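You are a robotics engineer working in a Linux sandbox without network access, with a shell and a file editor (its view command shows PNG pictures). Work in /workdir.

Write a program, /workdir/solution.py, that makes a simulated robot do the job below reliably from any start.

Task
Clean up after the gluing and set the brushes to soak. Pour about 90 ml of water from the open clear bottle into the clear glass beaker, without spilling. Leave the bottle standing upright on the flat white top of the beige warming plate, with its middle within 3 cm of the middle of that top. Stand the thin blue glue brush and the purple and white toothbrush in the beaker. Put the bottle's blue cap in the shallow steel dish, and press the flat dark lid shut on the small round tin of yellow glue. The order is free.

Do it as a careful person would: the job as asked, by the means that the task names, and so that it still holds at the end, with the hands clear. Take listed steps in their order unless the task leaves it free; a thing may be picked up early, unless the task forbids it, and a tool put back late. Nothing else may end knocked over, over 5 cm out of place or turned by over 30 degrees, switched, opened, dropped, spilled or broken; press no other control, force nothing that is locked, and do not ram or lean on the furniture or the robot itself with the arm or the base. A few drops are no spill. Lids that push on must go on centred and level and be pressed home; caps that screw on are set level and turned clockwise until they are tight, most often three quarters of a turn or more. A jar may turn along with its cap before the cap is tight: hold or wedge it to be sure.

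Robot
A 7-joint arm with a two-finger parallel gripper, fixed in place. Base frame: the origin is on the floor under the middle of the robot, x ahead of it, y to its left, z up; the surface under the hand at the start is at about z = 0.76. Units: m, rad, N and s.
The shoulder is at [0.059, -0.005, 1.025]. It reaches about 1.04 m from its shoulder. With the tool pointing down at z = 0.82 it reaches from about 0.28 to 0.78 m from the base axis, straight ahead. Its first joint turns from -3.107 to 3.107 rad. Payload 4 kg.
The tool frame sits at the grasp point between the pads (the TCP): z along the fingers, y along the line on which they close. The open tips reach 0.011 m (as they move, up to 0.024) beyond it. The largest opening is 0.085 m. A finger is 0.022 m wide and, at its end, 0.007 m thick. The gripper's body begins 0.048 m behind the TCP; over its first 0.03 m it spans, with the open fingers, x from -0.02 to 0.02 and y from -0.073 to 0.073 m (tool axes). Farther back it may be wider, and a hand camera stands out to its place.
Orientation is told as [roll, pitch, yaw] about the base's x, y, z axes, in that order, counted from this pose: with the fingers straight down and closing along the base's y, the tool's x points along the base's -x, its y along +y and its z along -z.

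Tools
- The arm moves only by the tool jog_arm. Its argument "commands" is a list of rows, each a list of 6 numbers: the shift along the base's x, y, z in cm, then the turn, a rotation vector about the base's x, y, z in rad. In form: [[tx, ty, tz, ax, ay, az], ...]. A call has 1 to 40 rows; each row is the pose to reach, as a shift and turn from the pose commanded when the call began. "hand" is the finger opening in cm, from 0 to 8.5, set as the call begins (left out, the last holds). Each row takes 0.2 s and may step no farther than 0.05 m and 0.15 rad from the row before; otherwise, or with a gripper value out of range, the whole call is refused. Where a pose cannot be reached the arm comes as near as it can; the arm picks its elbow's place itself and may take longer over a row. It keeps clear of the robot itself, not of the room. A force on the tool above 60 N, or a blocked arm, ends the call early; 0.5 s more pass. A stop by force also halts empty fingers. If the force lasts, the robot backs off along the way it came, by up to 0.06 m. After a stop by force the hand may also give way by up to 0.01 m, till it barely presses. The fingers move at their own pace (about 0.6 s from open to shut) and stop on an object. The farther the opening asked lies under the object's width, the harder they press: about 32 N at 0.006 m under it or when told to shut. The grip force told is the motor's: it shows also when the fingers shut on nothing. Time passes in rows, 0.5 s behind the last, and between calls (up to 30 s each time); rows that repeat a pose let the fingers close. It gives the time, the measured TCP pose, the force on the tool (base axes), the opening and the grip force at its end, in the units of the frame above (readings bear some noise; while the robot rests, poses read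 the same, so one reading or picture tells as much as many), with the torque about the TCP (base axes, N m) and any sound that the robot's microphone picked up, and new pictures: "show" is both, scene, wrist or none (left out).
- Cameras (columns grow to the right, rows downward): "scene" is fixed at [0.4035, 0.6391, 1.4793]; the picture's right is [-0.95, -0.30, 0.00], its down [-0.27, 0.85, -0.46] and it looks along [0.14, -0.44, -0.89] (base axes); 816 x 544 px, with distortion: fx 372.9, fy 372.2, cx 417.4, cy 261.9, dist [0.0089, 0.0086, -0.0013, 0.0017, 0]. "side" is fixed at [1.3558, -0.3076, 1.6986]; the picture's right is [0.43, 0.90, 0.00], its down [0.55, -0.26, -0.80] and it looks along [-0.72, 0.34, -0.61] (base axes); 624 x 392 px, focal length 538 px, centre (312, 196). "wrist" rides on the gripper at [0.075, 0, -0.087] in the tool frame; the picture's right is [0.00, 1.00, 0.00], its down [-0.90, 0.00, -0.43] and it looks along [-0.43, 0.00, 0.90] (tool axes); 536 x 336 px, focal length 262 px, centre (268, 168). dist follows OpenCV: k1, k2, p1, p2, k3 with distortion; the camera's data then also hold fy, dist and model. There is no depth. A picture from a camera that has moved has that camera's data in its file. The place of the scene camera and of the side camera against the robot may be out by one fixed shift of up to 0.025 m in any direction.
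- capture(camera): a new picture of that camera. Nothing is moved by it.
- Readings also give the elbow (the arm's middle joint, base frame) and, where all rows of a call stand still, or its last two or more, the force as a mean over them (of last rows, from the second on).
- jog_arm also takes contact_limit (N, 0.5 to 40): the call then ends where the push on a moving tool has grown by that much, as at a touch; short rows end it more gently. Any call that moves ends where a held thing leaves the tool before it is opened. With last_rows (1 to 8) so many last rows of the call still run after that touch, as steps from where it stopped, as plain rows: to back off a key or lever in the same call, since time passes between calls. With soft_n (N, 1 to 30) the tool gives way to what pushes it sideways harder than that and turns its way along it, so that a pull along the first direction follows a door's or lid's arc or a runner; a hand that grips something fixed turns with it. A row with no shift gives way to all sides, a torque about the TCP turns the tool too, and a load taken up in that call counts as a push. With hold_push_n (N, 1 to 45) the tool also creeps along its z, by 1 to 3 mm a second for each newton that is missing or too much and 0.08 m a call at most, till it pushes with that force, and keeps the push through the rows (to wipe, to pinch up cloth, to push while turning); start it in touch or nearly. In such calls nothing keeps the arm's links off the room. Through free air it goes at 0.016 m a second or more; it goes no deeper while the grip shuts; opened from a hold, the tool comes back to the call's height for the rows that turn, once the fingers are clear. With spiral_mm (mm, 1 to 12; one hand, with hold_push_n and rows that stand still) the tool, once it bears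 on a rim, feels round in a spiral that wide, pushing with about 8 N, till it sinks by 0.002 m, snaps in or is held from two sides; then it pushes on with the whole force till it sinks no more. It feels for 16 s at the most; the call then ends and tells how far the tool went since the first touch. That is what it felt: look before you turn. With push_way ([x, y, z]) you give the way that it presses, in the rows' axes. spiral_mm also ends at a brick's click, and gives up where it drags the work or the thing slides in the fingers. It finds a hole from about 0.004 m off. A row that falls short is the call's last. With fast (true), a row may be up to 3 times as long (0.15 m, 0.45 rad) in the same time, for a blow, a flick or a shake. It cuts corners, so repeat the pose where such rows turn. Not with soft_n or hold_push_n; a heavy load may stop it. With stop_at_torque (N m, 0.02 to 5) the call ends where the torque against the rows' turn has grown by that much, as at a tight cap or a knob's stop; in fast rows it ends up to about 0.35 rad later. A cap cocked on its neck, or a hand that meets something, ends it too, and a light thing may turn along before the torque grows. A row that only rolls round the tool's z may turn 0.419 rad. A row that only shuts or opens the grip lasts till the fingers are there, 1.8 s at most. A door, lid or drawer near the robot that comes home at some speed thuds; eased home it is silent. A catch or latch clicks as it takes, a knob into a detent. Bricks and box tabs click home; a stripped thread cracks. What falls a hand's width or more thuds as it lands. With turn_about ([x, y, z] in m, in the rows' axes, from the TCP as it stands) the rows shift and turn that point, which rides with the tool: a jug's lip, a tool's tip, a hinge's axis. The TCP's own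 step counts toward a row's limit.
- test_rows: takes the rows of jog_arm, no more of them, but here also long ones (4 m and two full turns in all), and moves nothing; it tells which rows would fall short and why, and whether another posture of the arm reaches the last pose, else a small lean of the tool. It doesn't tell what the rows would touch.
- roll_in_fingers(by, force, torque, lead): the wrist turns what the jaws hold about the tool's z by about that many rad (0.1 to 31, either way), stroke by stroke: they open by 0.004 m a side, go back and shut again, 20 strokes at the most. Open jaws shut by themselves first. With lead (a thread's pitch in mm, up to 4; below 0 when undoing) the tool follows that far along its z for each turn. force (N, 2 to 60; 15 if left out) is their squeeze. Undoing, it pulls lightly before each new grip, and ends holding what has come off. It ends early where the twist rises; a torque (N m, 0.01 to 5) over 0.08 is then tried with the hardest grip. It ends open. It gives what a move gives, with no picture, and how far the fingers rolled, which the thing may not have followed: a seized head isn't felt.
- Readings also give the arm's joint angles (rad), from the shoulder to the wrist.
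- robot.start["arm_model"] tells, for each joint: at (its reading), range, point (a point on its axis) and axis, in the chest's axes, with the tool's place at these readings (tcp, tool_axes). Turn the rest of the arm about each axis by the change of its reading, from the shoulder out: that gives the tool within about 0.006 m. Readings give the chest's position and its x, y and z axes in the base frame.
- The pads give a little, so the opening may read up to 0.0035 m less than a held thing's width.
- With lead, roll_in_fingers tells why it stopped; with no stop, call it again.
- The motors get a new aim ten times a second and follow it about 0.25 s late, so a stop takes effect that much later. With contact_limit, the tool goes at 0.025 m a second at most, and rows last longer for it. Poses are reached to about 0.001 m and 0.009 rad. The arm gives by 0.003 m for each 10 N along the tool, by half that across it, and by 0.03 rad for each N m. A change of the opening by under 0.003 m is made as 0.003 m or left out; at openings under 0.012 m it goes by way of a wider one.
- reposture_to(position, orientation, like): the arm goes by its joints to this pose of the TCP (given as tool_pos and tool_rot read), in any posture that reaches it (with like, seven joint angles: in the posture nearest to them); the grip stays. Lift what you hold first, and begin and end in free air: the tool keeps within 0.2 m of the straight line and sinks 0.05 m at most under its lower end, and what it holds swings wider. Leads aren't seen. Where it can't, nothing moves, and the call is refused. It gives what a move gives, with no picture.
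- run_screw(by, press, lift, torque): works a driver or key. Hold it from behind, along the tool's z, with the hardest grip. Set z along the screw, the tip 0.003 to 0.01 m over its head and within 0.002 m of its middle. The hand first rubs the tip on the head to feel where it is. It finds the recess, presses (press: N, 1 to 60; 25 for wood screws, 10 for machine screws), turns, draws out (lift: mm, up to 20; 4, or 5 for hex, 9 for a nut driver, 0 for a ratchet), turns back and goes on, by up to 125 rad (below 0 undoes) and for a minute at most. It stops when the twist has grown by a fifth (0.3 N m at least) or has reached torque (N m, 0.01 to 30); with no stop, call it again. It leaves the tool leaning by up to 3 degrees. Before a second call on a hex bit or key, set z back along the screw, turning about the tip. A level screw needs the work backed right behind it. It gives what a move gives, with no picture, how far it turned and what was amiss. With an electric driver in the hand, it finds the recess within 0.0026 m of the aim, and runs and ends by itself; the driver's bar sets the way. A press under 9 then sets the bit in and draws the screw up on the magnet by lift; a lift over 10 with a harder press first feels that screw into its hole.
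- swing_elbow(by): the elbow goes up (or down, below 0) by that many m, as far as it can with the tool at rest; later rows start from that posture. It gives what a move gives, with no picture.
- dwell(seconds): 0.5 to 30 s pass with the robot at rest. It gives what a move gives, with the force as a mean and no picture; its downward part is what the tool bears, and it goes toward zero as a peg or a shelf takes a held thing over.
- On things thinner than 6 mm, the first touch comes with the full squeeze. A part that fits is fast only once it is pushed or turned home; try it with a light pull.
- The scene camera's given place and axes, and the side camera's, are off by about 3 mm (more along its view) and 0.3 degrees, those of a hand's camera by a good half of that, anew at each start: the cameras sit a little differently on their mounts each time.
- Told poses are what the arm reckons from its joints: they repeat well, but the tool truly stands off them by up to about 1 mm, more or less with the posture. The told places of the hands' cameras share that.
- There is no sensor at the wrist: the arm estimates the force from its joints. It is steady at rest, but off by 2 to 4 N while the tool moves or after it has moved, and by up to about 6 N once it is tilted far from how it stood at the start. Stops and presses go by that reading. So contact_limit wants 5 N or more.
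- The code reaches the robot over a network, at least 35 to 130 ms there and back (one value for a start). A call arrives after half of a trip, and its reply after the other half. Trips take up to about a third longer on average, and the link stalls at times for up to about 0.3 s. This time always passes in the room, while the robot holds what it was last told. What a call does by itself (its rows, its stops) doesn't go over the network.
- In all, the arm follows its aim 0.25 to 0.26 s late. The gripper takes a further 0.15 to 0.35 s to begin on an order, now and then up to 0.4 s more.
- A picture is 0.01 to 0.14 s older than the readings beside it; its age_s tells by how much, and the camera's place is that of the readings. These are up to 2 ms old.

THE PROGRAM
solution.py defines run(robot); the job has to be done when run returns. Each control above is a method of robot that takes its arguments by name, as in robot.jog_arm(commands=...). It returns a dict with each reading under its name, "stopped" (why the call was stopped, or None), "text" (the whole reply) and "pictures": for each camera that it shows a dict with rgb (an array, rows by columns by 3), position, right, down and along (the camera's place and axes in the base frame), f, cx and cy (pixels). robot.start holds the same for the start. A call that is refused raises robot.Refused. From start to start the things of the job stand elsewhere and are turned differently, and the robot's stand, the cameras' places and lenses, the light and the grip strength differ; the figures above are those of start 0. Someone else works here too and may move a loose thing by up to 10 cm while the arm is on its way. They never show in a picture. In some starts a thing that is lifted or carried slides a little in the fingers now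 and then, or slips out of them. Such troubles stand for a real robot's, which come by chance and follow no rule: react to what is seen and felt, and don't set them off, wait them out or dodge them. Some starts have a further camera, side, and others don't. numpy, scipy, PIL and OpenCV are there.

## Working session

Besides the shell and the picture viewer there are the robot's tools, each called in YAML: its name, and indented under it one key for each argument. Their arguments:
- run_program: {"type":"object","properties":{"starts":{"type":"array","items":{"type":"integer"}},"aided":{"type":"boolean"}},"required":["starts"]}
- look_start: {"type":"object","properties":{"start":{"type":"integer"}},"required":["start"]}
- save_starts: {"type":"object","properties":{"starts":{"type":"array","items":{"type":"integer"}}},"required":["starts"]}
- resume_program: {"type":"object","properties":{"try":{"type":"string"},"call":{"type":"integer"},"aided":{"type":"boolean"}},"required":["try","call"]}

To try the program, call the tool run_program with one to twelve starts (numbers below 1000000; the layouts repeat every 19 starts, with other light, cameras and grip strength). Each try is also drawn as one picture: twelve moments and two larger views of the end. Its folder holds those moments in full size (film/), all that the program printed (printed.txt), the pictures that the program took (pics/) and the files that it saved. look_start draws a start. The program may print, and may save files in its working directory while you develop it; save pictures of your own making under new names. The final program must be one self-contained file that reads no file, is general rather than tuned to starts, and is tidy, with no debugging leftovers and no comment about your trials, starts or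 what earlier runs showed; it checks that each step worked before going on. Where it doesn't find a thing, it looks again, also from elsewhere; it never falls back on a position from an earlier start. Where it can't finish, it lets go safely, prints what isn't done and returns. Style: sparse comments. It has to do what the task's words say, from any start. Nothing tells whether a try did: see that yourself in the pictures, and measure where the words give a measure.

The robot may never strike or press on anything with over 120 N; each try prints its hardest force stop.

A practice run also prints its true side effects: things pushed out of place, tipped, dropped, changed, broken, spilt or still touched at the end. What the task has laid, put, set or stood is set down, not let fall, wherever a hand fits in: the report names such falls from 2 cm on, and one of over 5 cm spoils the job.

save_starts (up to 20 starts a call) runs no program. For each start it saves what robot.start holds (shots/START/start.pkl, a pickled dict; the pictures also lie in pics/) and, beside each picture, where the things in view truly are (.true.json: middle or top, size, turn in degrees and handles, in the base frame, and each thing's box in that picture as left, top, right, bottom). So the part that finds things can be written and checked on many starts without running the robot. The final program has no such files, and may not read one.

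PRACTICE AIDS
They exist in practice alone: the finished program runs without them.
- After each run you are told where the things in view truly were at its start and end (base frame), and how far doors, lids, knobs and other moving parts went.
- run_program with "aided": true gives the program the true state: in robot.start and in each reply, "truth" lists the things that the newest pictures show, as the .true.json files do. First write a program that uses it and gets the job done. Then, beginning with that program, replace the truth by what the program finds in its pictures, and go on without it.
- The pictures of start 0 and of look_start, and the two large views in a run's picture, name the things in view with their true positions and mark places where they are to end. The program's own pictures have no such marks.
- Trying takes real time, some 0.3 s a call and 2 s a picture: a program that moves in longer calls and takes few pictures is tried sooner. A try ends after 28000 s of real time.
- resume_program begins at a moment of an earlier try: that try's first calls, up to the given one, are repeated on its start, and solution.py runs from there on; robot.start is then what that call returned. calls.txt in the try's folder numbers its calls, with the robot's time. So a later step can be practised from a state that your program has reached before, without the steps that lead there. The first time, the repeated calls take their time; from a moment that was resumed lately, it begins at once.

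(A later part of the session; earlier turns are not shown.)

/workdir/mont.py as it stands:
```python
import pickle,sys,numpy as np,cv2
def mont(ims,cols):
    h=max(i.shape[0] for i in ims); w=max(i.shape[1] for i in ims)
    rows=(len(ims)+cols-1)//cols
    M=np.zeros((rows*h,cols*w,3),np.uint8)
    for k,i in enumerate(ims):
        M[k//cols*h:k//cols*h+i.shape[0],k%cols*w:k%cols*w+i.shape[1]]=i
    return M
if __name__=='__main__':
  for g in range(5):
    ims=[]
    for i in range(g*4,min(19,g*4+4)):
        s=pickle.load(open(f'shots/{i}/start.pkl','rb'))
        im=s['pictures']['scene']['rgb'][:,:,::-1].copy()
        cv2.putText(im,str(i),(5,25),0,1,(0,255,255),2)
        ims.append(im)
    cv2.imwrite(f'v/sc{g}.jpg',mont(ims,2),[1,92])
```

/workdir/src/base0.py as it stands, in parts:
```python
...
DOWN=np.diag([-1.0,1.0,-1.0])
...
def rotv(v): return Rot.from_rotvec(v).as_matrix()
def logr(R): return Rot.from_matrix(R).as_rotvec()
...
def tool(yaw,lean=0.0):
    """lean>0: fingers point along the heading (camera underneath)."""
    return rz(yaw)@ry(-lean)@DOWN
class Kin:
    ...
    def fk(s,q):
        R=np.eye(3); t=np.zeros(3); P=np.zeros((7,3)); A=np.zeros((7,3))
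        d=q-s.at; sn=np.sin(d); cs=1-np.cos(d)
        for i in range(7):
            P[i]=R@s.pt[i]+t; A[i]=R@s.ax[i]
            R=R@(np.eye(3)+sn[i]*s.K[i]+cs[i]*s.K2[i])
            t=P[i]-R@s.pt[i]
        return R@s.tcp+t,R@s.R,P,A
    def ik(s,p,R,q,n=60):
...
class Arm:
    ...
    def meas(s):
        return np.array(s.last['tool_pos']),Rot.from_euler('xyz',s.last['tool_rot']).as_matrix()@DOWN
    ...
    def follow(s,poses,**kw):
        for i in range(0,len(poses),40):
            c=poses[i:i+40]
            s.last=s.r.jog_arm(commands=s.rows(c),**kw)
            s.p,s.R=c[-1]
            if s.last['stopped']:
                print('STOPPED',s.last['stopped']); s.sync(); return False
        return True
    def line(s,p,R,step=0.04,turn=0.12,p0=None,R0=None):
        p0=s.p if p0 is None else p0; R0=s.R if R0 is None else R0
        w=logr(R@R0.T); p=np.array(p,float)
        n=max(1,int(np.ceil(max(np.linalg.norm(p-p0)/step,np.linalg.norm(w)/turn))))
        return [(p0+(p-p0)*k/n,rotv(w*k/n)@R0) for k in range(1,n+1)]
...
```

```bash
cd /workdir; ls runs/002_start0 runs/002_start0/pics runs/002_start0/film; cut -c1-600 runs/002_start0/printed.txt; head -20 runs/002_start0/calls.txt; cat > show.py <<'E'
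import pickle,sys,cv2,numpy as np
from mont import mont
L=pickle.load(open(sys.argv[1],'rb'))
idx=eval(sys.argv[2]) if len(sys.argv)>2 else range(len(L))
cols=int(sys.argv[3]) if len(sys.argv)>3 else 3
sc=float(sys.argv[4]) if len(sys.argv)>4 else 1
ims=[]
for i in idx:
    if i>=len(L): break
    im=L[i]['pic']['rgb'][:,:,::-1].copy()
    im=cv2.resize(im,None,fx=sc,fy=sc,interpolation=cv2.INTER_CUBIC)
    cv2.putText(im,f"{i} {L[i]['tag']}",(5,20),0,0.6,(0,255,255),1)
    ims.append(im)
cv2.imwrite('v/s.jpg',mont(ims,cols),[1,93])
E
python3 show.py runs/002_start0/log.pkl
```

```text
runs/002_start0:
calls.txt
film
film.png
log.pkl
pics
printed.txt
solution.py

runs/002_start0/film:
00_0s.png
01_6s.png
02_6s.png
03_14s.png
04_14s.png
05_20s.png
06_20s.png
07_26s.png
08_26s.png
09_31s.png
10_31s.png
11_31s.png

runs/002_start0/pics:
000_scene.json
000_scene.png
000_side.json
000_side.png
000_wrist.json
000_wrist.png
002_wrist.json
002_wrist.png
004_wrist.json
004_wrist.png
007_wrist.json
007_wrist.png
009_wrist.json
009_wrist.png
011_wrist.json
011_wrist.png
015_wrist.json
015_wrist.png
017_wrist.json
017_wrist.png
019_wrist.json
019_wrist.png
022_wrist.json
022_wrist.png
024_wrist.json
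024_wrist.png
027_wrist.json
027_wrist.png
029_wrist.json
029_wrist.png
<class 'list'> ['rinse bottle', 'lab beaker', 'warming plate', 'glue brush', 'toothbrush', 'cap', 'screw dish', 'tin of ultraviolet glue', 'cell charger plug', 'warming plate plug', 'cell charger cord', 'cell charger', 'cell charger key', 'glue tin lid', 'tool pot', 'warming plate key'] {'name': 'rinse bottle', 'centre': [0.366, 0.1, 0.828], 'size': [0.07, 0.07, 0.136], 'yaw': -100.0, 'tilt': 0, 'foot_top_z': [0.76, 0.896]} ['Refused', 'start']
t: 1.6
tool_pos: [0.3958, 0.0997, 1.0174]
tool_rot: [-0.001, 0.445, 0.0]
force: [0.7, 0.5, 1.3]
wrist_torque: [-0.08, 0.2, 0.13]
finger_gap: 0.0851
finger_force: 0.1
joint angles: [-0.222, 0.552, -0.707, 1.447, 0.15, 1.67, 2.646]
elbow: [0.2699, -0.054, 1.3849]
joints allow a turn about the tool's z of: [6.283, -1.222]
chest position: [0.0001, -0.0, 1.0249]
chest axes: [[1.0, 0.0, 0.0], [0.0, 1.0, 0.0], [0.0, 0.0, 1.0]] 1.8873047828674316
STOPPED stopped in row 2: the arm was blocked (upper arm on something outside); the commanded pose is now the measured one
SHORT [0.366 0.045 0.88 ] [0.3564 0.0549 0.8919] 283, -0.175]
the upper arm leant on something, up to 25 N
chest position: [0.0001, 0.0002, 1.0249]
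chest axes: [[1.0, 0.0, 0.0], [0.0, 1.0, -0.0002], [0.0, 0.0002, 1.0]]
stops so far: 1
stopped in row 2: the arm was blocked (upper arm on something outside); the commanded pose is now the measured one
t: 9.5
tool_pos: [0.3564, 0.0549, 0.8919]
tool_rot: [-0.007, -0.581, 1.295]
force: [0.7, -0.3, 0.0]
wrist_torque: [-0.02, 0.31, -0.16]
finger_gap: 0.0851
finger_force: 0.1
joint angles: [-1.037, 1.688, -2.238, 2.335, 1.211, 1.543, 3.074]
elbow: [0.259, -0.3681, 0.9809]
joints allow a turn about the tool's z of: [6.283, -0.175]
the upper arm leant on something, up to 25 N
chest position: [0.0001, 0.0002, 1.0249]
chest axes: [[1.0, 0.0, 0.0], [0.0, 1.0, -0.0002], [0.0, 0.0002, 1.0]]
stops so far: 1
stopped in row 2: the arm was blocked (upper arm on something outside); the commanded pose is now the measured one
SHORT [0.755 0.26  0.863] [0.7321 0.2626 0.8602] approached as far as the arm can: row 7 (row 7: joint 4, 7 at its end (1 is at the shoulder); short by 0.023 m and 0.035 rad)
joints allow a turn about the tool's z of: [6.109, 0.0]
chest position: [0.0001, -0.0, 1.0249]
chest axes: [[1.0, 0.0, 0.0], [0.0, 1.0, 0.0], [0.0, 0.0, 1.0]]
stops so far: 1
SHORT [0.323 0.454 0.908] [0.2992 0.4574 0.9049] 851
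finger_force: 0.0
joint angles: [0.574, 1.103, -1.216, 1.108, 0.752, 1.662, 2.189]
elbow: [0.3781, 0.195, 1.22]
joints allow a turn about the tool's z of: [6.109, -1.047]
chest position: [0.0001, -0.0, 1.0249]
chest axes: [[1.0, 0.0001, 0.0], [-0.0001, 1.0, 0.0], [0.0, 0.0, 1.0]]
stops so far: 1
SHORT [0.337 0.587 0.878] [0.3119 0.5699 0.8793] ch, approached as far as the arm can: row 6 (row 6: joint 7 at its end (1 is at the shoulder); short by 0.02 m and 0.105 rad)
joints allow a turn about the tool's z of: [6.109, 0.0]
chest position: [0.0001, -0.0, 1.0249]
chest axes: [[1.0, 0.0, 0.0], [0.0, 1.0, 0.0], [0.0, 0.0, 1.0]]
stops so far: 1
26.19066834449768
t: 31.1
tool_pos: [0.3115, 0.5701, 0.8793]
tool_rot: [0.007, 0.297, 1.218]
force: [-0.7, 0.2, 0.4]
mean force: [-0.75, 0.31, 0.46]
wrist_torque: [0.05, -0.08, -0.06]
finger_gap: 0.0851
finger_force: 0.1
joint angles: [1.077, 1.344, -1.197, 0.229, 1.126, 2.007, 3.06]
elbow: [0.262, 0.3549, 1.1259]
chest position: [0.0001, -0.0, 1.0249]
chest axes: [[1.0, 0.0, 0.0], [0.0, 1.0, 0.0], [0.0, 0.0, 1.0]]
stops so far: 1
dict_keys(['stopped', 'text', 't', 'tool_pos', 'tool_rot', 'force', 'mean force', 'wrist_torque', 'finger_gap', 'finger_force', 'joint angles', 'elbow', 'chest position', 'chest axes', 'stops so far', 'truth', 'pictures'])
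{'stopped': None, 'text': 'would fall short: row 1 (row 1: joint 6, 7 at its end (1 is at the shoulder); short by 0.497 m and 0.0 rad; no clear posture reaches the last pose from here)', 'would fall short': 'row 1 (row 1: joint 6, 7 at its end (1 is at the shoulder); short by 0.497 m and 0.0 rad; no clear posture reaches the last pose from here)', 'truth': [{'name': 'rinse bottle', 'centre': [0.366, 0.1, 0.828], 'size': [0.07, 0.07, 0.136], 'yaw': -100.0, 'tilt': 0, 'foot_top_z': [0.76, 0.896]}, {'name': 'lab beaker', 'centre': [0.312, 0.324, 0.807], 'size': [0.075, 0.071, 0.095], 'yaw': 52.0,
1 1.6 s jog_arm
2 1.7 s capture
3 3.1 s jog_arm
4 3.3 s capture
5 6.3 s jog_arm
6 6.4 s capture
7 8.0 s jog_arm
8 8.2 s capture
9 9.5 s jog_arm
10 9.6 s capture
11 11.2 s jog_arm
12 14.4 s jog_arm
13 14.5 s capture
14 15.9 s jog_arm
15 16.1 s capture
16 17.7 s jog_arm
17 17.8 s capture
18 19.8 s jog_arm
19 19.9 s capture
20 22.3 s jog_arm
```

View /workdir/v/s.jpg

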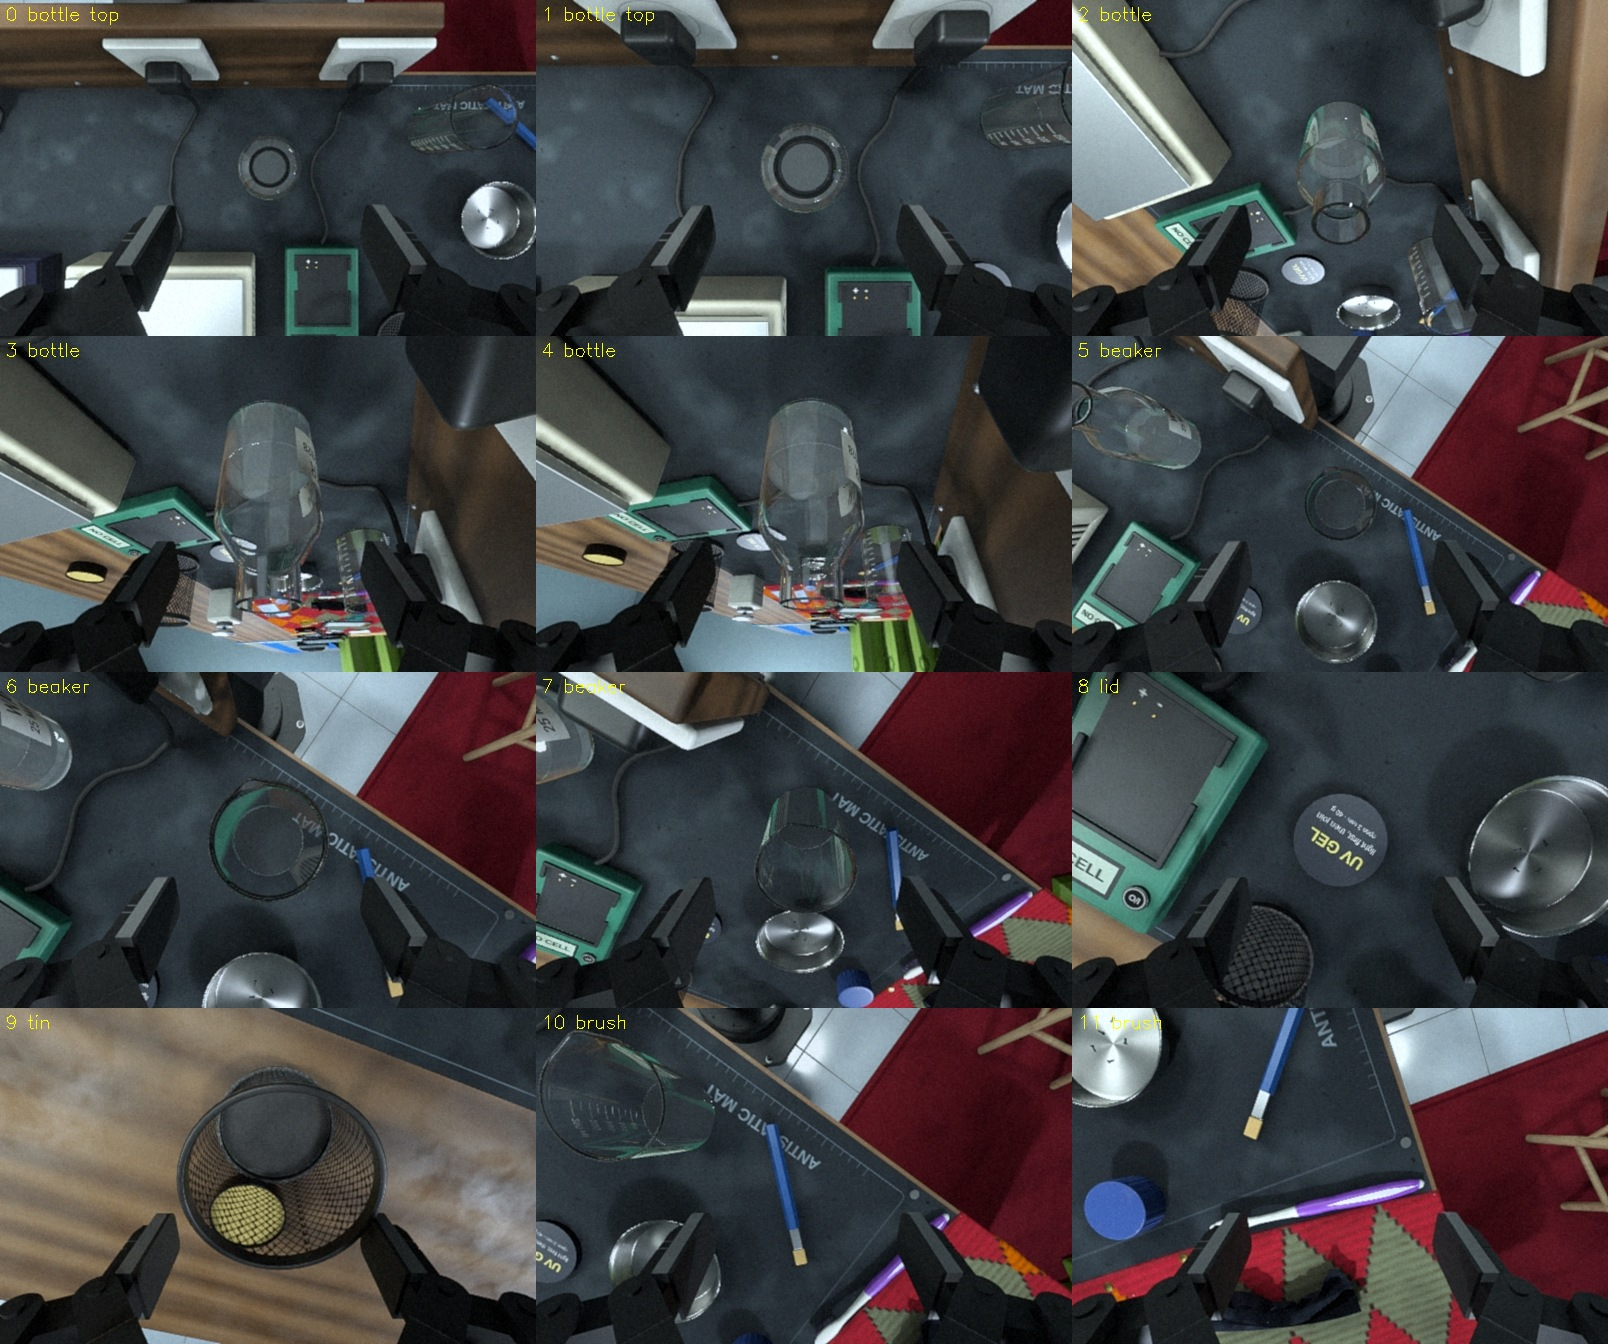

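```bash
cd /workdir; python3 -c "
import pickle,cv2,numpy as np
from mont import mont
L=pickle.load(open('runs/002_start0/log.pkl','rb'))
ims=[]
for i in [1,2,3]:
    im=L[i]['pic']['rgb'][40:300,180:356,::-1].astype(float)
    im=np.clip((im-30)*2.2,0,255).astype(np.uint8)
    ims.append(cv2.resize(im,None,fx=3,fy=3,interpolation=cv2.INTER_CUBIC)[::-1,::-1])
cv2.imwrite('v/s.jpg',mont(ims,3),[1,95])
print(cv2.imread('runs/002_start0/film.png').shape, cv2.imread('runs/002_start0/film/03_14s.png').shape)
"
```

```text
(1000, 1280, 3) (400, 640, 3)
```

View /workdir/v/s.jpg

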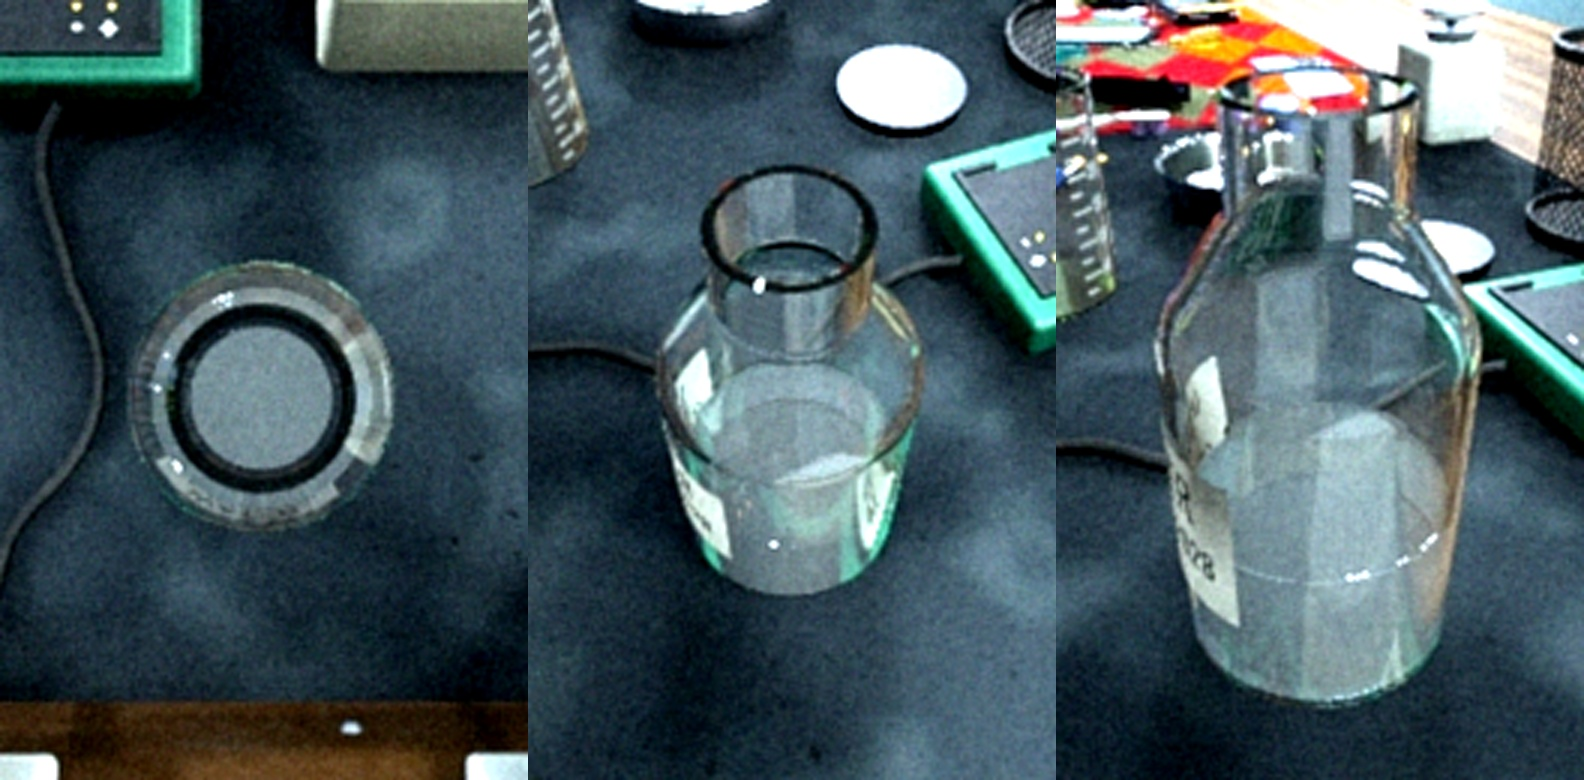

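View /workdir/runs/002_start0/film.png

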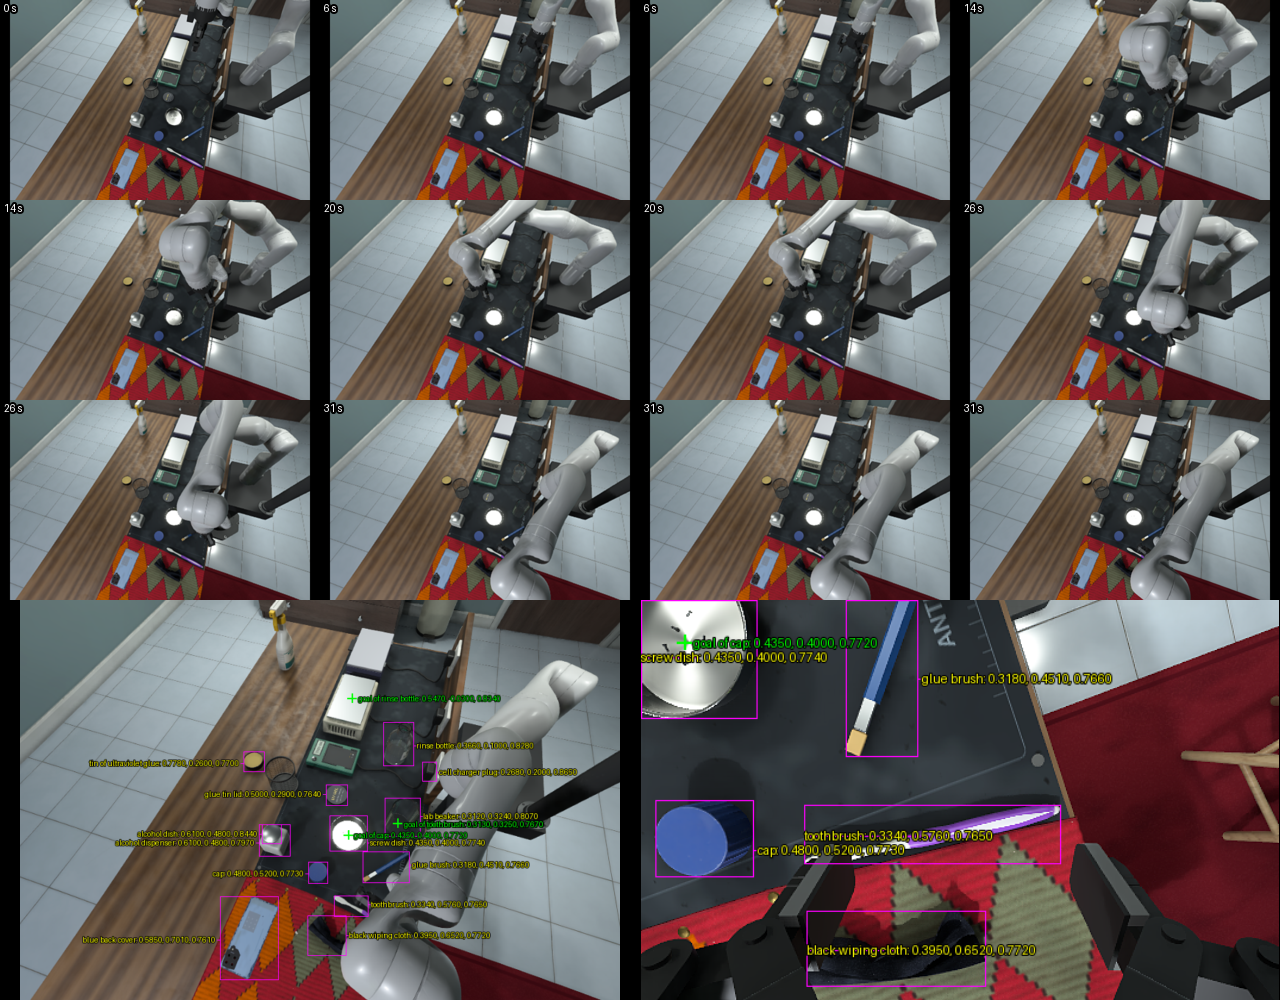

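```bash
cd /workdir; cat >> src/base0.py <<'E'
def euler(R): return [float(v) for v in Rot.from_matrix(R@DOWN).as_euler('xyz')]
def seed(p,R):
    az=np.arctan2(p[1],p[0]-0.06); x=R[:,0]
    return np.array([az,0.4,0,1.4,0,1.3,(np.arctan2(x[1],x[0])-az+np.pi)%(2*np.pi)-np.pi])
def repost(a,p,R,like=None):
    if like is None:
        like,ok=a.kin.ik(np.array(p),R,seed(p,R))
        print('ik',ok,like.round(2))
    a.last=a.r.reposture_to(position=[float(v) for v in p],orientation=euler(R),like=[float(v) for v in like])
    a.p,a.R=np.array(p,float),R
    print('repost',a.last['t'],a.last['joint angles'],a.last['tool_pos'],a.last['stopped'])
E
cat > exp/e2.py <<'E'
def run(robot):
    a=Arm(robot); D=[]
    def rec(tag): D.append((tag,a.p.copy(),a.R.copy(),{k:v for k,v in a.last.items() if k not in('pictures','truth')}))
    repost(a,[0.45,0.1,1.1],tool(np.pi)); rec('re'); print(a.last['text'])
    for i in range(3):
        a.follow([(a.p,a.R)]*5); rec('still'); print(a.last['joint angles'])
    rng=np.random.default_rng(0)
    for k in range(24):
        az=rng.uniform(-0.7,1.1); r=rng.uniform(0.35,0.62)
        p=np.array([r*np.cos(az),r*np.sin(az),rng.uniform(1.03,1.15)])
        t=rng.uniform(0,0.7); ta=rng.uniform(-np.pi,np.pi)
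        R=rotv(t*np.array([np.cos(ta),np.sin(ta),0]))@tool(az+np.pi+rng.uniform(-1.3,1.3))
        l=a.line(p,R)
        if k%2:
            a.follow(l+[l[-1]]); rec('long')
        else:
            for i in range(0,len(l),3):
                a.follow(l[i:i+3]); rec('short')
        print(k,np.round(p,2),a.last['joint angles'],a.last['elbow'],round(float(np.linalg.norm(a.meas()[0]-p)),4),a.last['force'])
        if a.last['elbow'][2]<1.15: repost(a,[0.45,0.1,1.1],tool(np.pi)); rec('re')
    print(robot.swing_elbow(by=0.1)['text'])
    pickle.dump((robot.start['arm_model'],robot.start['chest position'],D),open('log.pkl','wb'))
E
cat src/base0.py exp/e2.py > solution.py
```

```text
(no output)
```

run_program:
  starts: [0]

```text
start 0: the program ran to its end; ended at 113 s after 74 calls; force stops 0; side effects: none; picture: runs/003_start0/film.png
truly, at the start (base frame, m): rinse bottle middle [0.366, 0.1, 0.828], turned -100.0 degrees; lab beaker middle [0.312, 0.324, 0.807], turned 52.0 degrees; warming plate top [0.547, -0.03, 0.834], turned -90.0 degrees; glue brush middle [0.318, 0.451, 0.766], turned 47.0 degrees; toothbrush middle [0.334, 0.576, 0.765], turned -9.0 degrees; cap middle [0.48, 0.52, 0.773], turned -90.0 degrees; screw dish middle [0.435, 0.4, 0.774], turned -90.0 degrees; tin of ultraviolet glue middle [0.768, 0.264, 0.77], turned -113.0 degrees; cell charger plug middle [0.268, 0.2, 0.865], turned 90.0 degrees; warming plate plug middle [0.268, 0.0, 0.865], turned 90.0 degrees; cell charger cord middle [0.353, 0.182, 0.775]; cell charger middle [0.547, 0.17, 0.774], turned 90.0 degrees; cell charger key middle [0.598, 0.203, 0.786], slid to -0.0 (shut 0.0, open 0.002); glue tin lid middle [0.5, 0.29, 0.764], turned -90.0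 degrees; tool pot middle [0.605, 0.288, 0.809], turned -90.0 degrees; warming plate key middle [0.614, 0.048, 0.793], slid to -0.0 (shut 0.0, open 0.002)
truly, at the end (base frame, m): rinse bottle middle [0.366, 0.1, 0.828], turned -100.0 degrees; lab beaker middle [0.312, 0.324, 0.807], turned 52.0 degrees; warming plate top [0.547, -0.03, 0.834], turned -90.0 degrees; glue brush middle [0.318, 0.451, 0.766], turned 47.0 degrees; toothbrush middle [0.334, 0.576, 0.765], turned -9.0 degrees; cap middle [0.48, 0.52, 0.773], turned -90.0 degrees; screw dish middle [0.435, 0.4, 0.774], turned -90.0 degrees; tin of ultraviolet glue middle [0.768, 0.264, 0.77], turned -113.0 degrees; cell charger plug middle [0.268, 0.2, 0.865], turned 90.0 degrees; warming plate plug middle [0.268, 0.0, 0.865], turned 90.0 degrees; cell charger cord middle [0.353, 0.182, 0.775]; warming plate cord middle [0.358, -0.019, 0.774]; glue tin lid middle [0.5, 0.29, 0.764], turned -90.0 degrees; cell charger middle [0.547, 0.17, 0.774], turned 90.0 degrees; warming plate middle [0.547, -0.03, 0.797], turned 90.0 degrees; cell charger key middle [0.598, 0.203, 0.786], slid to -0.0 (shut 0.0, open 0.002)
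truly, parts that move: cell charger key slides from 0 (shut) to 2 (open) mm: -0 at the start, -0 to -0 on the way, -0 at the end; warming plate key slides from 0 (shut) to 2 (open) mm: -0 at the start, -0 to -0 on the way, -0 at the end; warming plate dial turns from -90 (shut) to 90 (open) degrees: -90 at the start, -90 to -90 on the way, -90 at the end; ultraviolet box lid turns from 0 (shut) to 100 (open) degrees: -0 at the start, -0 to -0 on the way, -0 at the end; ultraviolet lamp box key slides from 0 (shut) to 2 (open) mm: -0 at the start, -0 to -0 on the way, -0 at the end; screen cleaner spray trigger turns from 0 (shut) to 20 (open) degrees: -0 at the start, -0 to -0 on the way, -0 at the end; alcohol dish slides from 0 (shut) to 7 (open) mm: -0 at the start, -0 to -0 on the way, -0 at the end
0.0479 [-0.5, 0.5, -0.5]
7 [0.41 0.16 1.08] [0.744, -0.337, 0.023, 2.351, 0.625, 0.534, 0.403] [-0.0389, -0.0979, 1.4219] 0.0483 [0.7, 1.2, -0.7]
8 [ 0.49 -0.3   1.12] [-0.133, 0.311, 0.478, 1.398, 0.183, 1.271, -0.347] [0.189, -0.023, 1.4249] 0.0491 [-1.6, 1.0, -0.6]
9 [ 0.39 -0.04  1.08] [0.056, -0.534, -0.119, 2.45, 0.585, 0.583, -1.087] [-0.154, -0.0171, 1.387] 0.0488 [-0.2, -0.1, -0.6]
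10 [0.4  0.01 1.04] [1.328, -0.932, 0.845, 2.365, 0.778, 0.885, 0.475] [-0.013, -0.3271, 1.28] 0.0485 [0.3, 0.4, -1.3]
11 [ 0.57 -0.2   1.07] [2.014, -1.066, 1.422, 1.072, 0.845, 1.866, 1.395] [0.227, -0.326, 1.2331] 0.0486 [0.7, 0.1, 0.1]
12 [0.61 0.06 1.09] [2.546, -1.145, 1.398, 0.89, 0.714, 1.983, 1.522] [0.3809, -0.2041, 1.205] 0.048 [1.4, 0.9, 0.0]
13 [0.25 0.4  1.12] [2.838, -0.756, 1.192, 1.84, 0.518, 1.044, 0.885] [0.3339, -0.0759, 1.3349] 0.0489 [0.9, -1.2, -0.6]
14 [0.55 0.03 1.12] [2.012, -0.454, 1.279, 1.904, 1.019, 1.234, 0.52] [0.1448, -0.1571, 1.4061] 0.0488 [0.7, 1.2, -0.4]
15 [0.35 0.5  1.03] [1.072, 0.894, 0.201, 0.63, -0.154, 2.049, 1.759] [0.2221, 0.2859, 1.2879] 0.0657 [-0.5, -1.0, 0.7]
16 [ 0.56 -0.26  1.14] [-0.67, 1.011, -2.215, 1.836, 1.19, 2.046, 3.061] [0.3281, -0.2321, 1.253] 0.2966 [-0.1, 0.6, -0.4]
17 [0.44 0.41 1.06] [-0.188, 1.063, -2.279, 2.204, 1.431, 2.051, 3.058] [0.4162, -0.0841, 1.2339] 0.226 [0.5, -1.9, -1.0]
18 [ 0.44 -0.32  1.1 ] [-0.251, 1.075, -2.361, 2.299, 1.401, 2.04, 3.063] [0.412, -0.108, 1.229] 0.4879 [-0.5, 0.9, -0.2]
19 [0.38 0.3  1.14] [-0.188, 1.08, -2.342, 2.286, 1.417, 2.049, 3.06] [0.4192, -0.0851, 1.2269] 0.1489 [0.3, -0.9, -1.3]
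20 [ 0.46 -0.04  1.15] [-0.435, 1.108, -2.477, 2.456, 1.419, 2.051, 3.063] [0.393, -0.1731, 1.2159] 0.1736 [0.3, 1.7, -1.2]
21 [0.26 0.32 1.04] [-0.382, 1.114, -2.489, 2.471, 1.398, 2.051, 3.063] [0.402, -0.156, 1.2139] 0.2536 [0.2, -0.6, -1.2]
22 [0.36 0.34 1.06] [-0.38, 1.114, -2.487, 2.468, 1.4, 2.051, 3.065] [0.4031, -0.155, 1.214] 0.2327 [-0.2, -0.8, -0.1]
23 [0.23 0.38 1.1 ] [0.771, 0.504, -0.956, 1.922, 0.77, 2.035, 2.45] [0.208, 0.1332, 1.396] 0.2321 [0.5, 1.5, -0.4]
t: 112.6
tool_pos: [0.2721, 0.1556, 1.0788]
tool_rot: [-1.0, 0.546, 0.986]
force: [-1.5, 0.8, -0.1]
wrist_torque: [0.0, 0.24, 0.03]
finger_gap: 0.0851
finger_force: 0.0
joint angles: [1.22, 0.344, -0.302, 1.937, 0.716, 1.824, 2.697]
elbow: [0.113, 0.1299, 1.422]
out of reach, approached as far as the arm can: row 1
chest position: [0.0001, -0.0, 1.0249]
chest axes: [[1.0, 0.0, 0.0], [0.0, 1.0, 0.0], [0.0, 0.0, 1.0]]
```

```bash
cd /workdir; head -32 runs/003_start0/printed.txt | cut -c1-400
```

```text
ik True [ 0.25  0.21 -0.    1.44  0.    1.49 -0.25]
repost 8.7 [0.197, 0.216, -0.065, 1.44, 0.012, 1.485, -0.257] [0.4501, 0.1003, 1.0999] None
t: 8.7
tool_pos: [0.4501, 0.1003, 1.0999]
tool_rot: [-0.001, 0.0, -3.136]
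force: [-0.3, 0.7, -1.7]
wrist_torque: [-0.24, 0.39, -0.04]
finger_gap: 0.0851
finger_force: 0.1
joint angles: [0.197, 0.216, -0.065, 1.44, 0.012, 1.485, -0.257]
elbow: [0.1489, 0.012, 1.4359]
chest position: [0.0001, -0.0, 1.0249]
chest axes: [[1.0, 0.0, 0.0], [0.0, 1.0, 0.0], [0.0, 0.0, 1.0]]
[0.197, 0.216, -0.065, 1.44, 0.012, 1.485, -0.257]
[0.197, 0.216, -0.065, 1.44, 0.012, 1.485, -0.257]
[0.197, 0.216, -0.065, 1.44, 0.012, 1.485, -0.257]
0 [0.38 0.18 1.03] [0.274, 0.194, -0.291, 1.691, 0.056, 1.281, 0.942] [0.1378, 0.016, 1.4382] 0.0008 [1.0, 0.4, -0.7]
1 [0.51 0.21 1.1 ] [0.677, 0.719, 0.314, 0.853, 0.005, 2.053, -0.428] [0.281, 0.17, 1.34] 0.0482 [0.1, -0.2, -0.4]
2 [0.24 0.27 1.12] [0.843, -0.143, -0.049, 1.845, -0.183, 1.326, 0.874] [0.024, -0.0481, 1.4408] 0.0482 [0.4, -0.1, -0.5]
3 [ 0.46 -0.07  1.03] [0.246, 0.183, 0.831, 1.861, -0.424, 1.206, 1.74] [0.141, 0.0131, 1.4379] 0.0479 [0.8, 0.8, -1.6]
4 [0.42 0.18 1.15] [0.419, 0.403, 0.585, 1.412, -0.689, 2.004, 1.593] [0.2171, 0.0631, 1.4099] 0.048 [2.5, -0.4, -0.9]
5 [0.39 0.23 1.05] [0.703, -0.066, 0.51, 2.22, -0.789, 0.833, 1.084] [0.0452, -0.0209, 1.445] 0.0485 [0.4, 0.8, -0.3]
6 [0.58 0.1  1.14] [0.494, 0.307, 0.688, 1.36, -0.503, 1.433, 0.674] [0.1781, 0.056, 1.425] 0.0479 [-0.5, 0.5, -0.5]
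7 [0.41 0.16 1.08] [0.744, -0.337, 0.023, 2.351, 0.625, 0.534, 0.403] [-0.0389, -0.0979, 1.4219] 0.0483 [0.7, 1.2, -0.7]
8 [ 0.49 -0.3   1.12] [-0.133, 0.311, 0.478, 1.398, 0.183, 1.271, -0.347] [0.189, -0.023, 1.4249] 0.0491 [-1.6, 1.0, -0.6]
9 [ 0.39 -0.04  1.08] [0.056, -0.534, -0.119, 2.45, 0.585, 0.583, -1.087] [-0.154, -0.0171, 1.387] 0.0488 [-0.2, -0.1, -0.6]
10 [0.4  0.01 1.04] [1.328, -0.932, 0.845, 2.365, 0.778, 0.885, 0.475] [-0.013, -0.3271, 1.28] 0.0485 [0.3, 0.4, -1.3]
11 [ 0.57 -0.2   1.07] [2.014, -1.066, 1.422, 1.072, 0.845, 1.866, 1.395] [0.227, -0.326, 1.2331] 0.0486 [0.7, 0.1, 0.1]
12 [0.61 0.06 1.09] [2.546, -1.145, 1.398, 0.89, 0.714, 1.983, 1.522] [0.3809, -0.2041, 1.205] 0.048 [1.4, 0.9, 0.0]
13 [0.25 0.4  1.12] [2.838, -0.756, 1.192, 1.84, 0.518, 1.044, 0.885] [0.3339, -0.0759, 1.3349] 0.0489 [0.9, -1.2, -0.6]
14 [0.55 0.03 1.12] [2.012, -0.454, 1.279, 1.904, 1.019, 1.234, 0.52] [0.1448, -0.1571, 1.4061] 0.0488 [0.7, 1.2, -0.4]
15 [0.35 0.5  1.03] [1.072, 0.894, 0.201, 0.63, -0.154, 2.049, 1.759] [0.2221, 0.2859, 1.2879] 0.0657 [-0.5, -1.0, 0.7]
```

```bash
cd /workdir; cat > t1.py <<'E'
import sys; sys.path.insert(0,'src')
from base0 import *
m,cp,D=pickle.load(open('runs/003_start0/log.pkl','rb'))
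k=Kin({'arm_model':m,'chest position':cp})
for tag,p,R,r in D:
    t=[l for l in r['text'].split('\n') if 'reach' in l or 'stop' in l]
    if t: print(tag,t, r['stopped'],[x for x in r if x not in D[0][3]]); break
np.set_printoptions(precision=3,suppress=True,linewidth=200)
for (t0,p0,R0,r0),(t1,p1,R1,r1) in list(zip(D,D[1:]))[:45]:
    q0=np.array(r0['joint angles']); q1=np.array(r1['joint angles'])
    pa,Ra,_,_=k.fk(q0); pb,Rb,P,A=k.fk(q1)
    w=logr(Rb@Ra.T); q=q0.copy(); n=40
    for i in range(1,n+1):
        q,ok=k.ik(pa+(pb-pa)*i/n,rotv(w*i/n)@Ra,q)
    print(t1,'fkerr',np.linalg.norm(pb-r1['tool_pos']).round(4),'moved',np.linalg.norm(q1-q0).round(2),'pred err',q1-q,q1)
E
python3 t1.py
```

```text
long ['out of reach, approached as far as the arm can: row 15 (row 15: joint 6 at its end (1 is at the shoulder); short by 0.008 m and 0.14 rad)'] None ['out of reach, approached as far as the arm can', "joints allow a turn about the tool's z of"]
still fkerr 0.0003 moved 0.0 pred err [0. 0. 0. 0. 0. 0. 0.] [ 0.197  0.216 -0.065  1.44   0.012  1.485 -0.257]
still fkerr 0.0003 moved 0.0 pred err [0. 0. 0. 0. 0. 0. 0.] [ 0.197  0.216 -0.065  1.44   0.012  1.485 -0.257]
still fkerr 0.0003 moved 0.0 pred err [0. 0. 0. 0. 0. 0. 0.] [ 0.197  0.216 -0.065  1.44   0.012  1.485 -0.257]
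short fkerr 0.0007 moved 0.3 pred err [ 0. -0.  0.  0. -0. -0.  0.] [ 0.202  0.199 -0.129  1.511  0.026  1.433  0.019]
short fkerr 0.0008 moved 0.29 pred err [-0.001  0.    -0.001 -0.     0.    -0.    -0.   ] [ 0.209  0.192 -0.194  1.569  0.038  1.388  0.291]
short fkerr 0.0008 moved 0.3 pred err [-0.     0.    -0.001 -0.     0.    -0.    -0.   ] [ 0.213  0.187 -0.26   1.628  0.047  1.339  0.576]
short fkerr 0.0005 moved 0.29 pred err [ 0.047 -0.004  0.057  0.002 -0.012 -0.001  0.013] [ 0.271  0.187 -0.269  1.681  0.052  1.288  0.853]
short fkerr 0.0006 moved 0.09 pred err [-0.  0. -0. -0.  0.  0. -0.] [ 0.274  0.194 -0.291  1.691  0.056  1.281  0.942]
long fkerr 0.0004 moved 2.0 pred err [ 0.063  0.005  0.159  0.006 -0.075  0.041  0.063] [ 0.677  0.719  0.314  0.853  0.005  2.053 -0.428]
short fkerr 0.0006 moved 0.49 pred err [-0.006 -0.    -0.012 -0.     0.004  0.    -0.004] [ 0.757  0.506  0.22   1.157  0.059  1.833 -0.243]
short fkerr 0.0007 moved 0.4 pred err [-0.005  0.    -0.007 -0.     0.002  0.    -0.002] [ 0.792  0.321  0.117  1.382  0.07   1.669 -0.045]
short fkerr 0.0006 moved 0.37 pred err [-0.007  0.    -0.009 -0.     0.001  0.    -0.002] [0.806 0.159 0.024 1.559 0.047 1.536 0.182]
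short fkerr 0.0007 moved 0.37 pred err [-0.007  0.    -0.007 -0.     0.    -0.    -0.   ] [ 0.808  0.017 -0.033  1.696 -0.033  1.429  0.456]
short fkerr 0.0005 moved 0.38 pred err [-0.009  0.    -0.008 -0.    -0.001  0.     0.001] [ 0.831 -0.11  -0.054  1.815 -0.14   1.342  0.763]
short fkerr 0.0002 moved 0.13 pred err [-0.004  0.    -0.003 -0.    -0.001  0.     0.001] [ 0.843 -0.143 -0.049  1.845 -0.183  1.326  0.874]
long fkerr 0.0007 moved 1.44 pred err [ 0.008  0.001  0.009 -0.    -0.002  0.002  0.002] [ 0.246  0.183  0.831  1.861 -0.424  1.206  1.74 ]
short fkerr 0.0005 moved 0.41 pred err [ 0.014  0.002  0.019  0.    -0.003  0.003  0.005] [ 0.328  0.234  0.761  1.695 -0.464  1.552  1.693]
short fkerr 0.0006 moved 0.38 pred err [-0.018 -0.003 -0.026 -0.001  0.005 -0.005 -0.008] [ 0.365  0.323  0.634  1.531 -0.572  1.834  1.637]
short fkerr 0.0007 moved 0.27 pred err [ 0.015  0.003  0.024  0.001 -0.005  0.006  0.008] [ 0.419  0.403  0.585  1.412 -0.689  2.004  1.593]
long fkerr 0.0002 moved 1.61 pred err [-0.022  0.001 -0.021 -0.001 -0.002  0.001  0.002] [ 0.703 -0.066  0.51   2.22  -0.789  0.833  1.084]
short fkerr 0.0001 moved 0.55 pred err [-0.016  0.    -0.017 -0.     0.001 -0.001 -0.001] [ 0.609  0.045  0.569  1.888 -0.576  1.073  0.84 ]
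short fkerr 0.0006 moved 0.53 pred err [-0.014 -0.002 -0.018 -0.001  0.005 -0.002 -0.004] [ 0.515  0.225  0.628  1.508 -0.49   1.328  0.691]
short fkerr 0.0005 moved 0.21 pred err [ 0.025  0.005  0.039  0.001 -0.013  0.006  0.011] [ 0.494  0.307  0.688  1.36  -0.503  1.433  0.674]
long fkerr 0.0003 moved 2.01 pred err [-0.011  0.    -0.008 -0.    -0.006 -0.003  0.007] [ 0.744 -0.337  0.023  2.351  0.625  0.534  0.403]
short fkerr 0.0005 moved 0.29 pred err [ 0.025 -0.     0.015  0.     0.014  0.007 -0.016] [ 0.6   -0.368  0.014  2.339  0.653  0.63   0.169]
short fkerr 0.0005 moved 0.25 pred err [-0.009  0.    -0.005 -0.    -0.004 -0.002  0.005] [ 0.449 -0.347  0.038  2.286  0.646  0.717  0.007]
short fkerr 0.001 moved 0.24 pred err [-0.01   0.    -0.007 -0.    -0.004 -0.002  0.004] [ 0.314 -0.283  0.099  2.197  0.627  0.792 -0.131]
short fkerr 0.0009 moved 0.27 pred err [-0.01   0.001 -0.008 -0.    -0.002 -0.001  0.003] [ 0.202 -0.171  0.195  2.056  0.567  0.881 -0.225]
short fkerr 0.0007 moved 0.33 pred err [-0.007  0.    -0.006 -0.    -0.    -0.     0.   ] [ 0.098 -0.026  0.311  1.868  0.457  0.981 -0.279]
short fkerr 0.0007 moved 0.42 pred err [-0.005 -0.    -0.006 -0.     0.001  0.    -0.001] [-0.03   0.162  0.419  1.609  0.298  1.129 -0.309]
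short fkerr 0.0005 moved 0.34 pred err [-0.  0. -0. -0.  0.  0. -0.] [-0.133  0.311  0.478  1.398  0.183  1.271 -0.347]
long fkerr 0.001 moved 1.84 pred err [ 0.03   0.002  0.011  0.     0.026  0.011 -0.032] [ 0.056 -0.534 -0.119  2.45   0.585  0.583 -1.087]
short fkerr 0.0004 moved 0.47 pred err [-0.002  0.    -0.001  0.009 -0.002 -0.001  0.003] [ 0.283 -0.583  0.112  2.51   0.641  0.499 -0.77 ]
short fkerr 0.0007 moved 0.51 pred err [ 0.086 -0.018  0.021  0.03   0.104  0.043 -0.126] [ 0.571 -0.648  0.375  2.531  0.717  0.499 -0.459]
short fkerr 0.0006 moved 0.5 pred err [ 0.022 -0.01   0.001  0.005  0.025  0.016 -0.032] [ 0.848 -0.744  0.597  2.506  0.754  0.576 -0.129]
short fkerr 0.0012 moved 0.48 pred err [-0.006  0.004  0.001 -0.    -0.007 -0.006  0.009] [ 1.105 -0.845  0.75   2.443  0.77   0.717  0.194]
short fkerr 0.0003 moved 0.42 pred err [ 0.004 -0.003 -0.002 -0.     0.004  0.004 -0.006] [ 1.328 -0.932  0.845  2.365  0.778  0.885  0.475]
long fkerr 0.0006 moved 2.08 pred err [-0.001  0.003  0.005  0.    -0.004 -0.003  0.003] [ 2.014 -1.066  1.422  1.072  0.845  1.866  1.395]
short fkerr 0.0004 moved 0.21 pred err [ 0.    -0.    -0.001 -0.     0.001  0.    -0.   ] [ 2.199 -1.093  1.396  1.068  0.766  1.899  1.421]
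short fkerr 0.0004 moved 0.29 pred err [ 0.    -0.    -0.001 -0.     0.001  0.    -0.   ] [ 2.452 -1.126  1.395  0.958  0.719  1.955  1.484]
short fkerr 0.0012 moved 0.13 pred err [ 0.    -0.001 -0.002 -0.     0.001  0.001 -0.001] [ 2.546 -1.145  1.398  0.89   0.714  1.983  1.522]
long fkerr 0.0007 moved 1.58 pred err [-0.001  0.003  0.003 -0.001 -0.005 -0.002  0.005] [ 2.838 -0.756  1.192  1.84   0.518  1.044  0.885]
short fkerr 0.0004 moved 0.44 pred err [ 0.004 -0.004 -0.002 -0.     0.005  0.003 -0.006] [ 2.482 -0.667  1.037  1.895  0.567  1.169  0.777]
short fkerr 0.0005 moved 0.33 pred err [-0.002  0.002  0.     0.    -0.002 -0.002  0.002] [ 2.208 -0.613  0.969  1.913  0.677  1.269  0.698]
short fkerr 0.0006 moved 0.26 pred err [ 0.003 -0.003 -0.    -0.     0.003  0.003 -0.003] [ 2.04  -0.553  1.03   1.918  0.838  1.302  0.62 ]
```

```bash
cd /workdir; cat > t2.py <<'E'
import sys; sys.path.insert(0,'src')
from base0 import *
from mont import mont
def proj(pic,P):
    P=np.asarray(P,float)-pic['position']
    x=P@pic['right']/(P@pic['along']); y=P@pic['down']/(P@pic['along'])
    if 'dist' in pic:
        k1,k2,p1,p2,k3=pic['dist']; r2=x*x+y*y; g=1+k1*r2+k2*r2*r2+k3*r2**3
        x,y=x*g+2*p1*x*y+p2*(r2+2*x*x),y*g+p1*(r2+2*y*y)+2*p2*x*y
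    return np.stack([pic['f']*x+pic['cx'],pic.get('fy',pic['f'])*y+pic['cy']],-1)
if __name__=='__main__':
  ims=[]
  for i,cam,plane in [(8,'scene','xz'),(1,'scene','xz'),(17,'scene','xz'),(14,'scene','xz'),(0,'side','yz'),(9,'side','yz')]:
    s=pickle.load(open(f'shots/{i}/start.pkl','rb')); pic=s['pictures'][cam]
    p=np.array(s['tool_pos'])
    u=np.linspace(-0.13,0.13,520); v=np.linspace(0.26,-0.04,600)
    U,V=np.meshgrid(u,v)
    P=p+(np.stack([-U,0*U,V],-1) if plane=='xz' else np.stack([0*U,U,V],-1))
    uv=proj(pic,P).astype(np.float32)
    im=cv2.remap(pic['rgb'][:,:,::-1],uv[...,0],uv[...,1],cv2.INTER_CUBIC)
    im=(255*(im/255.)**0.6).astype(np.uint8)
    for a in range(-12,13,2):
        x=int((a/100+0.13)*2000); im[::4,min(x,519)]=(0,255,0); cv2.putText(im,str(a),(x,595),0,0.4,(0,255,255))
    for a in range(-2,26,2):
        y=int((0.26-a/100)*2000); im[y,::4]=(0,255,0); cv2.putText(im,str(a),(0,y),0,0.4,(0,255,255))
    ims.append(im)
  cv2.imwrite('v/s.jpg',mont(ims,3),[1,90])
E
python3 t2.py
```

```text
(no output)
```

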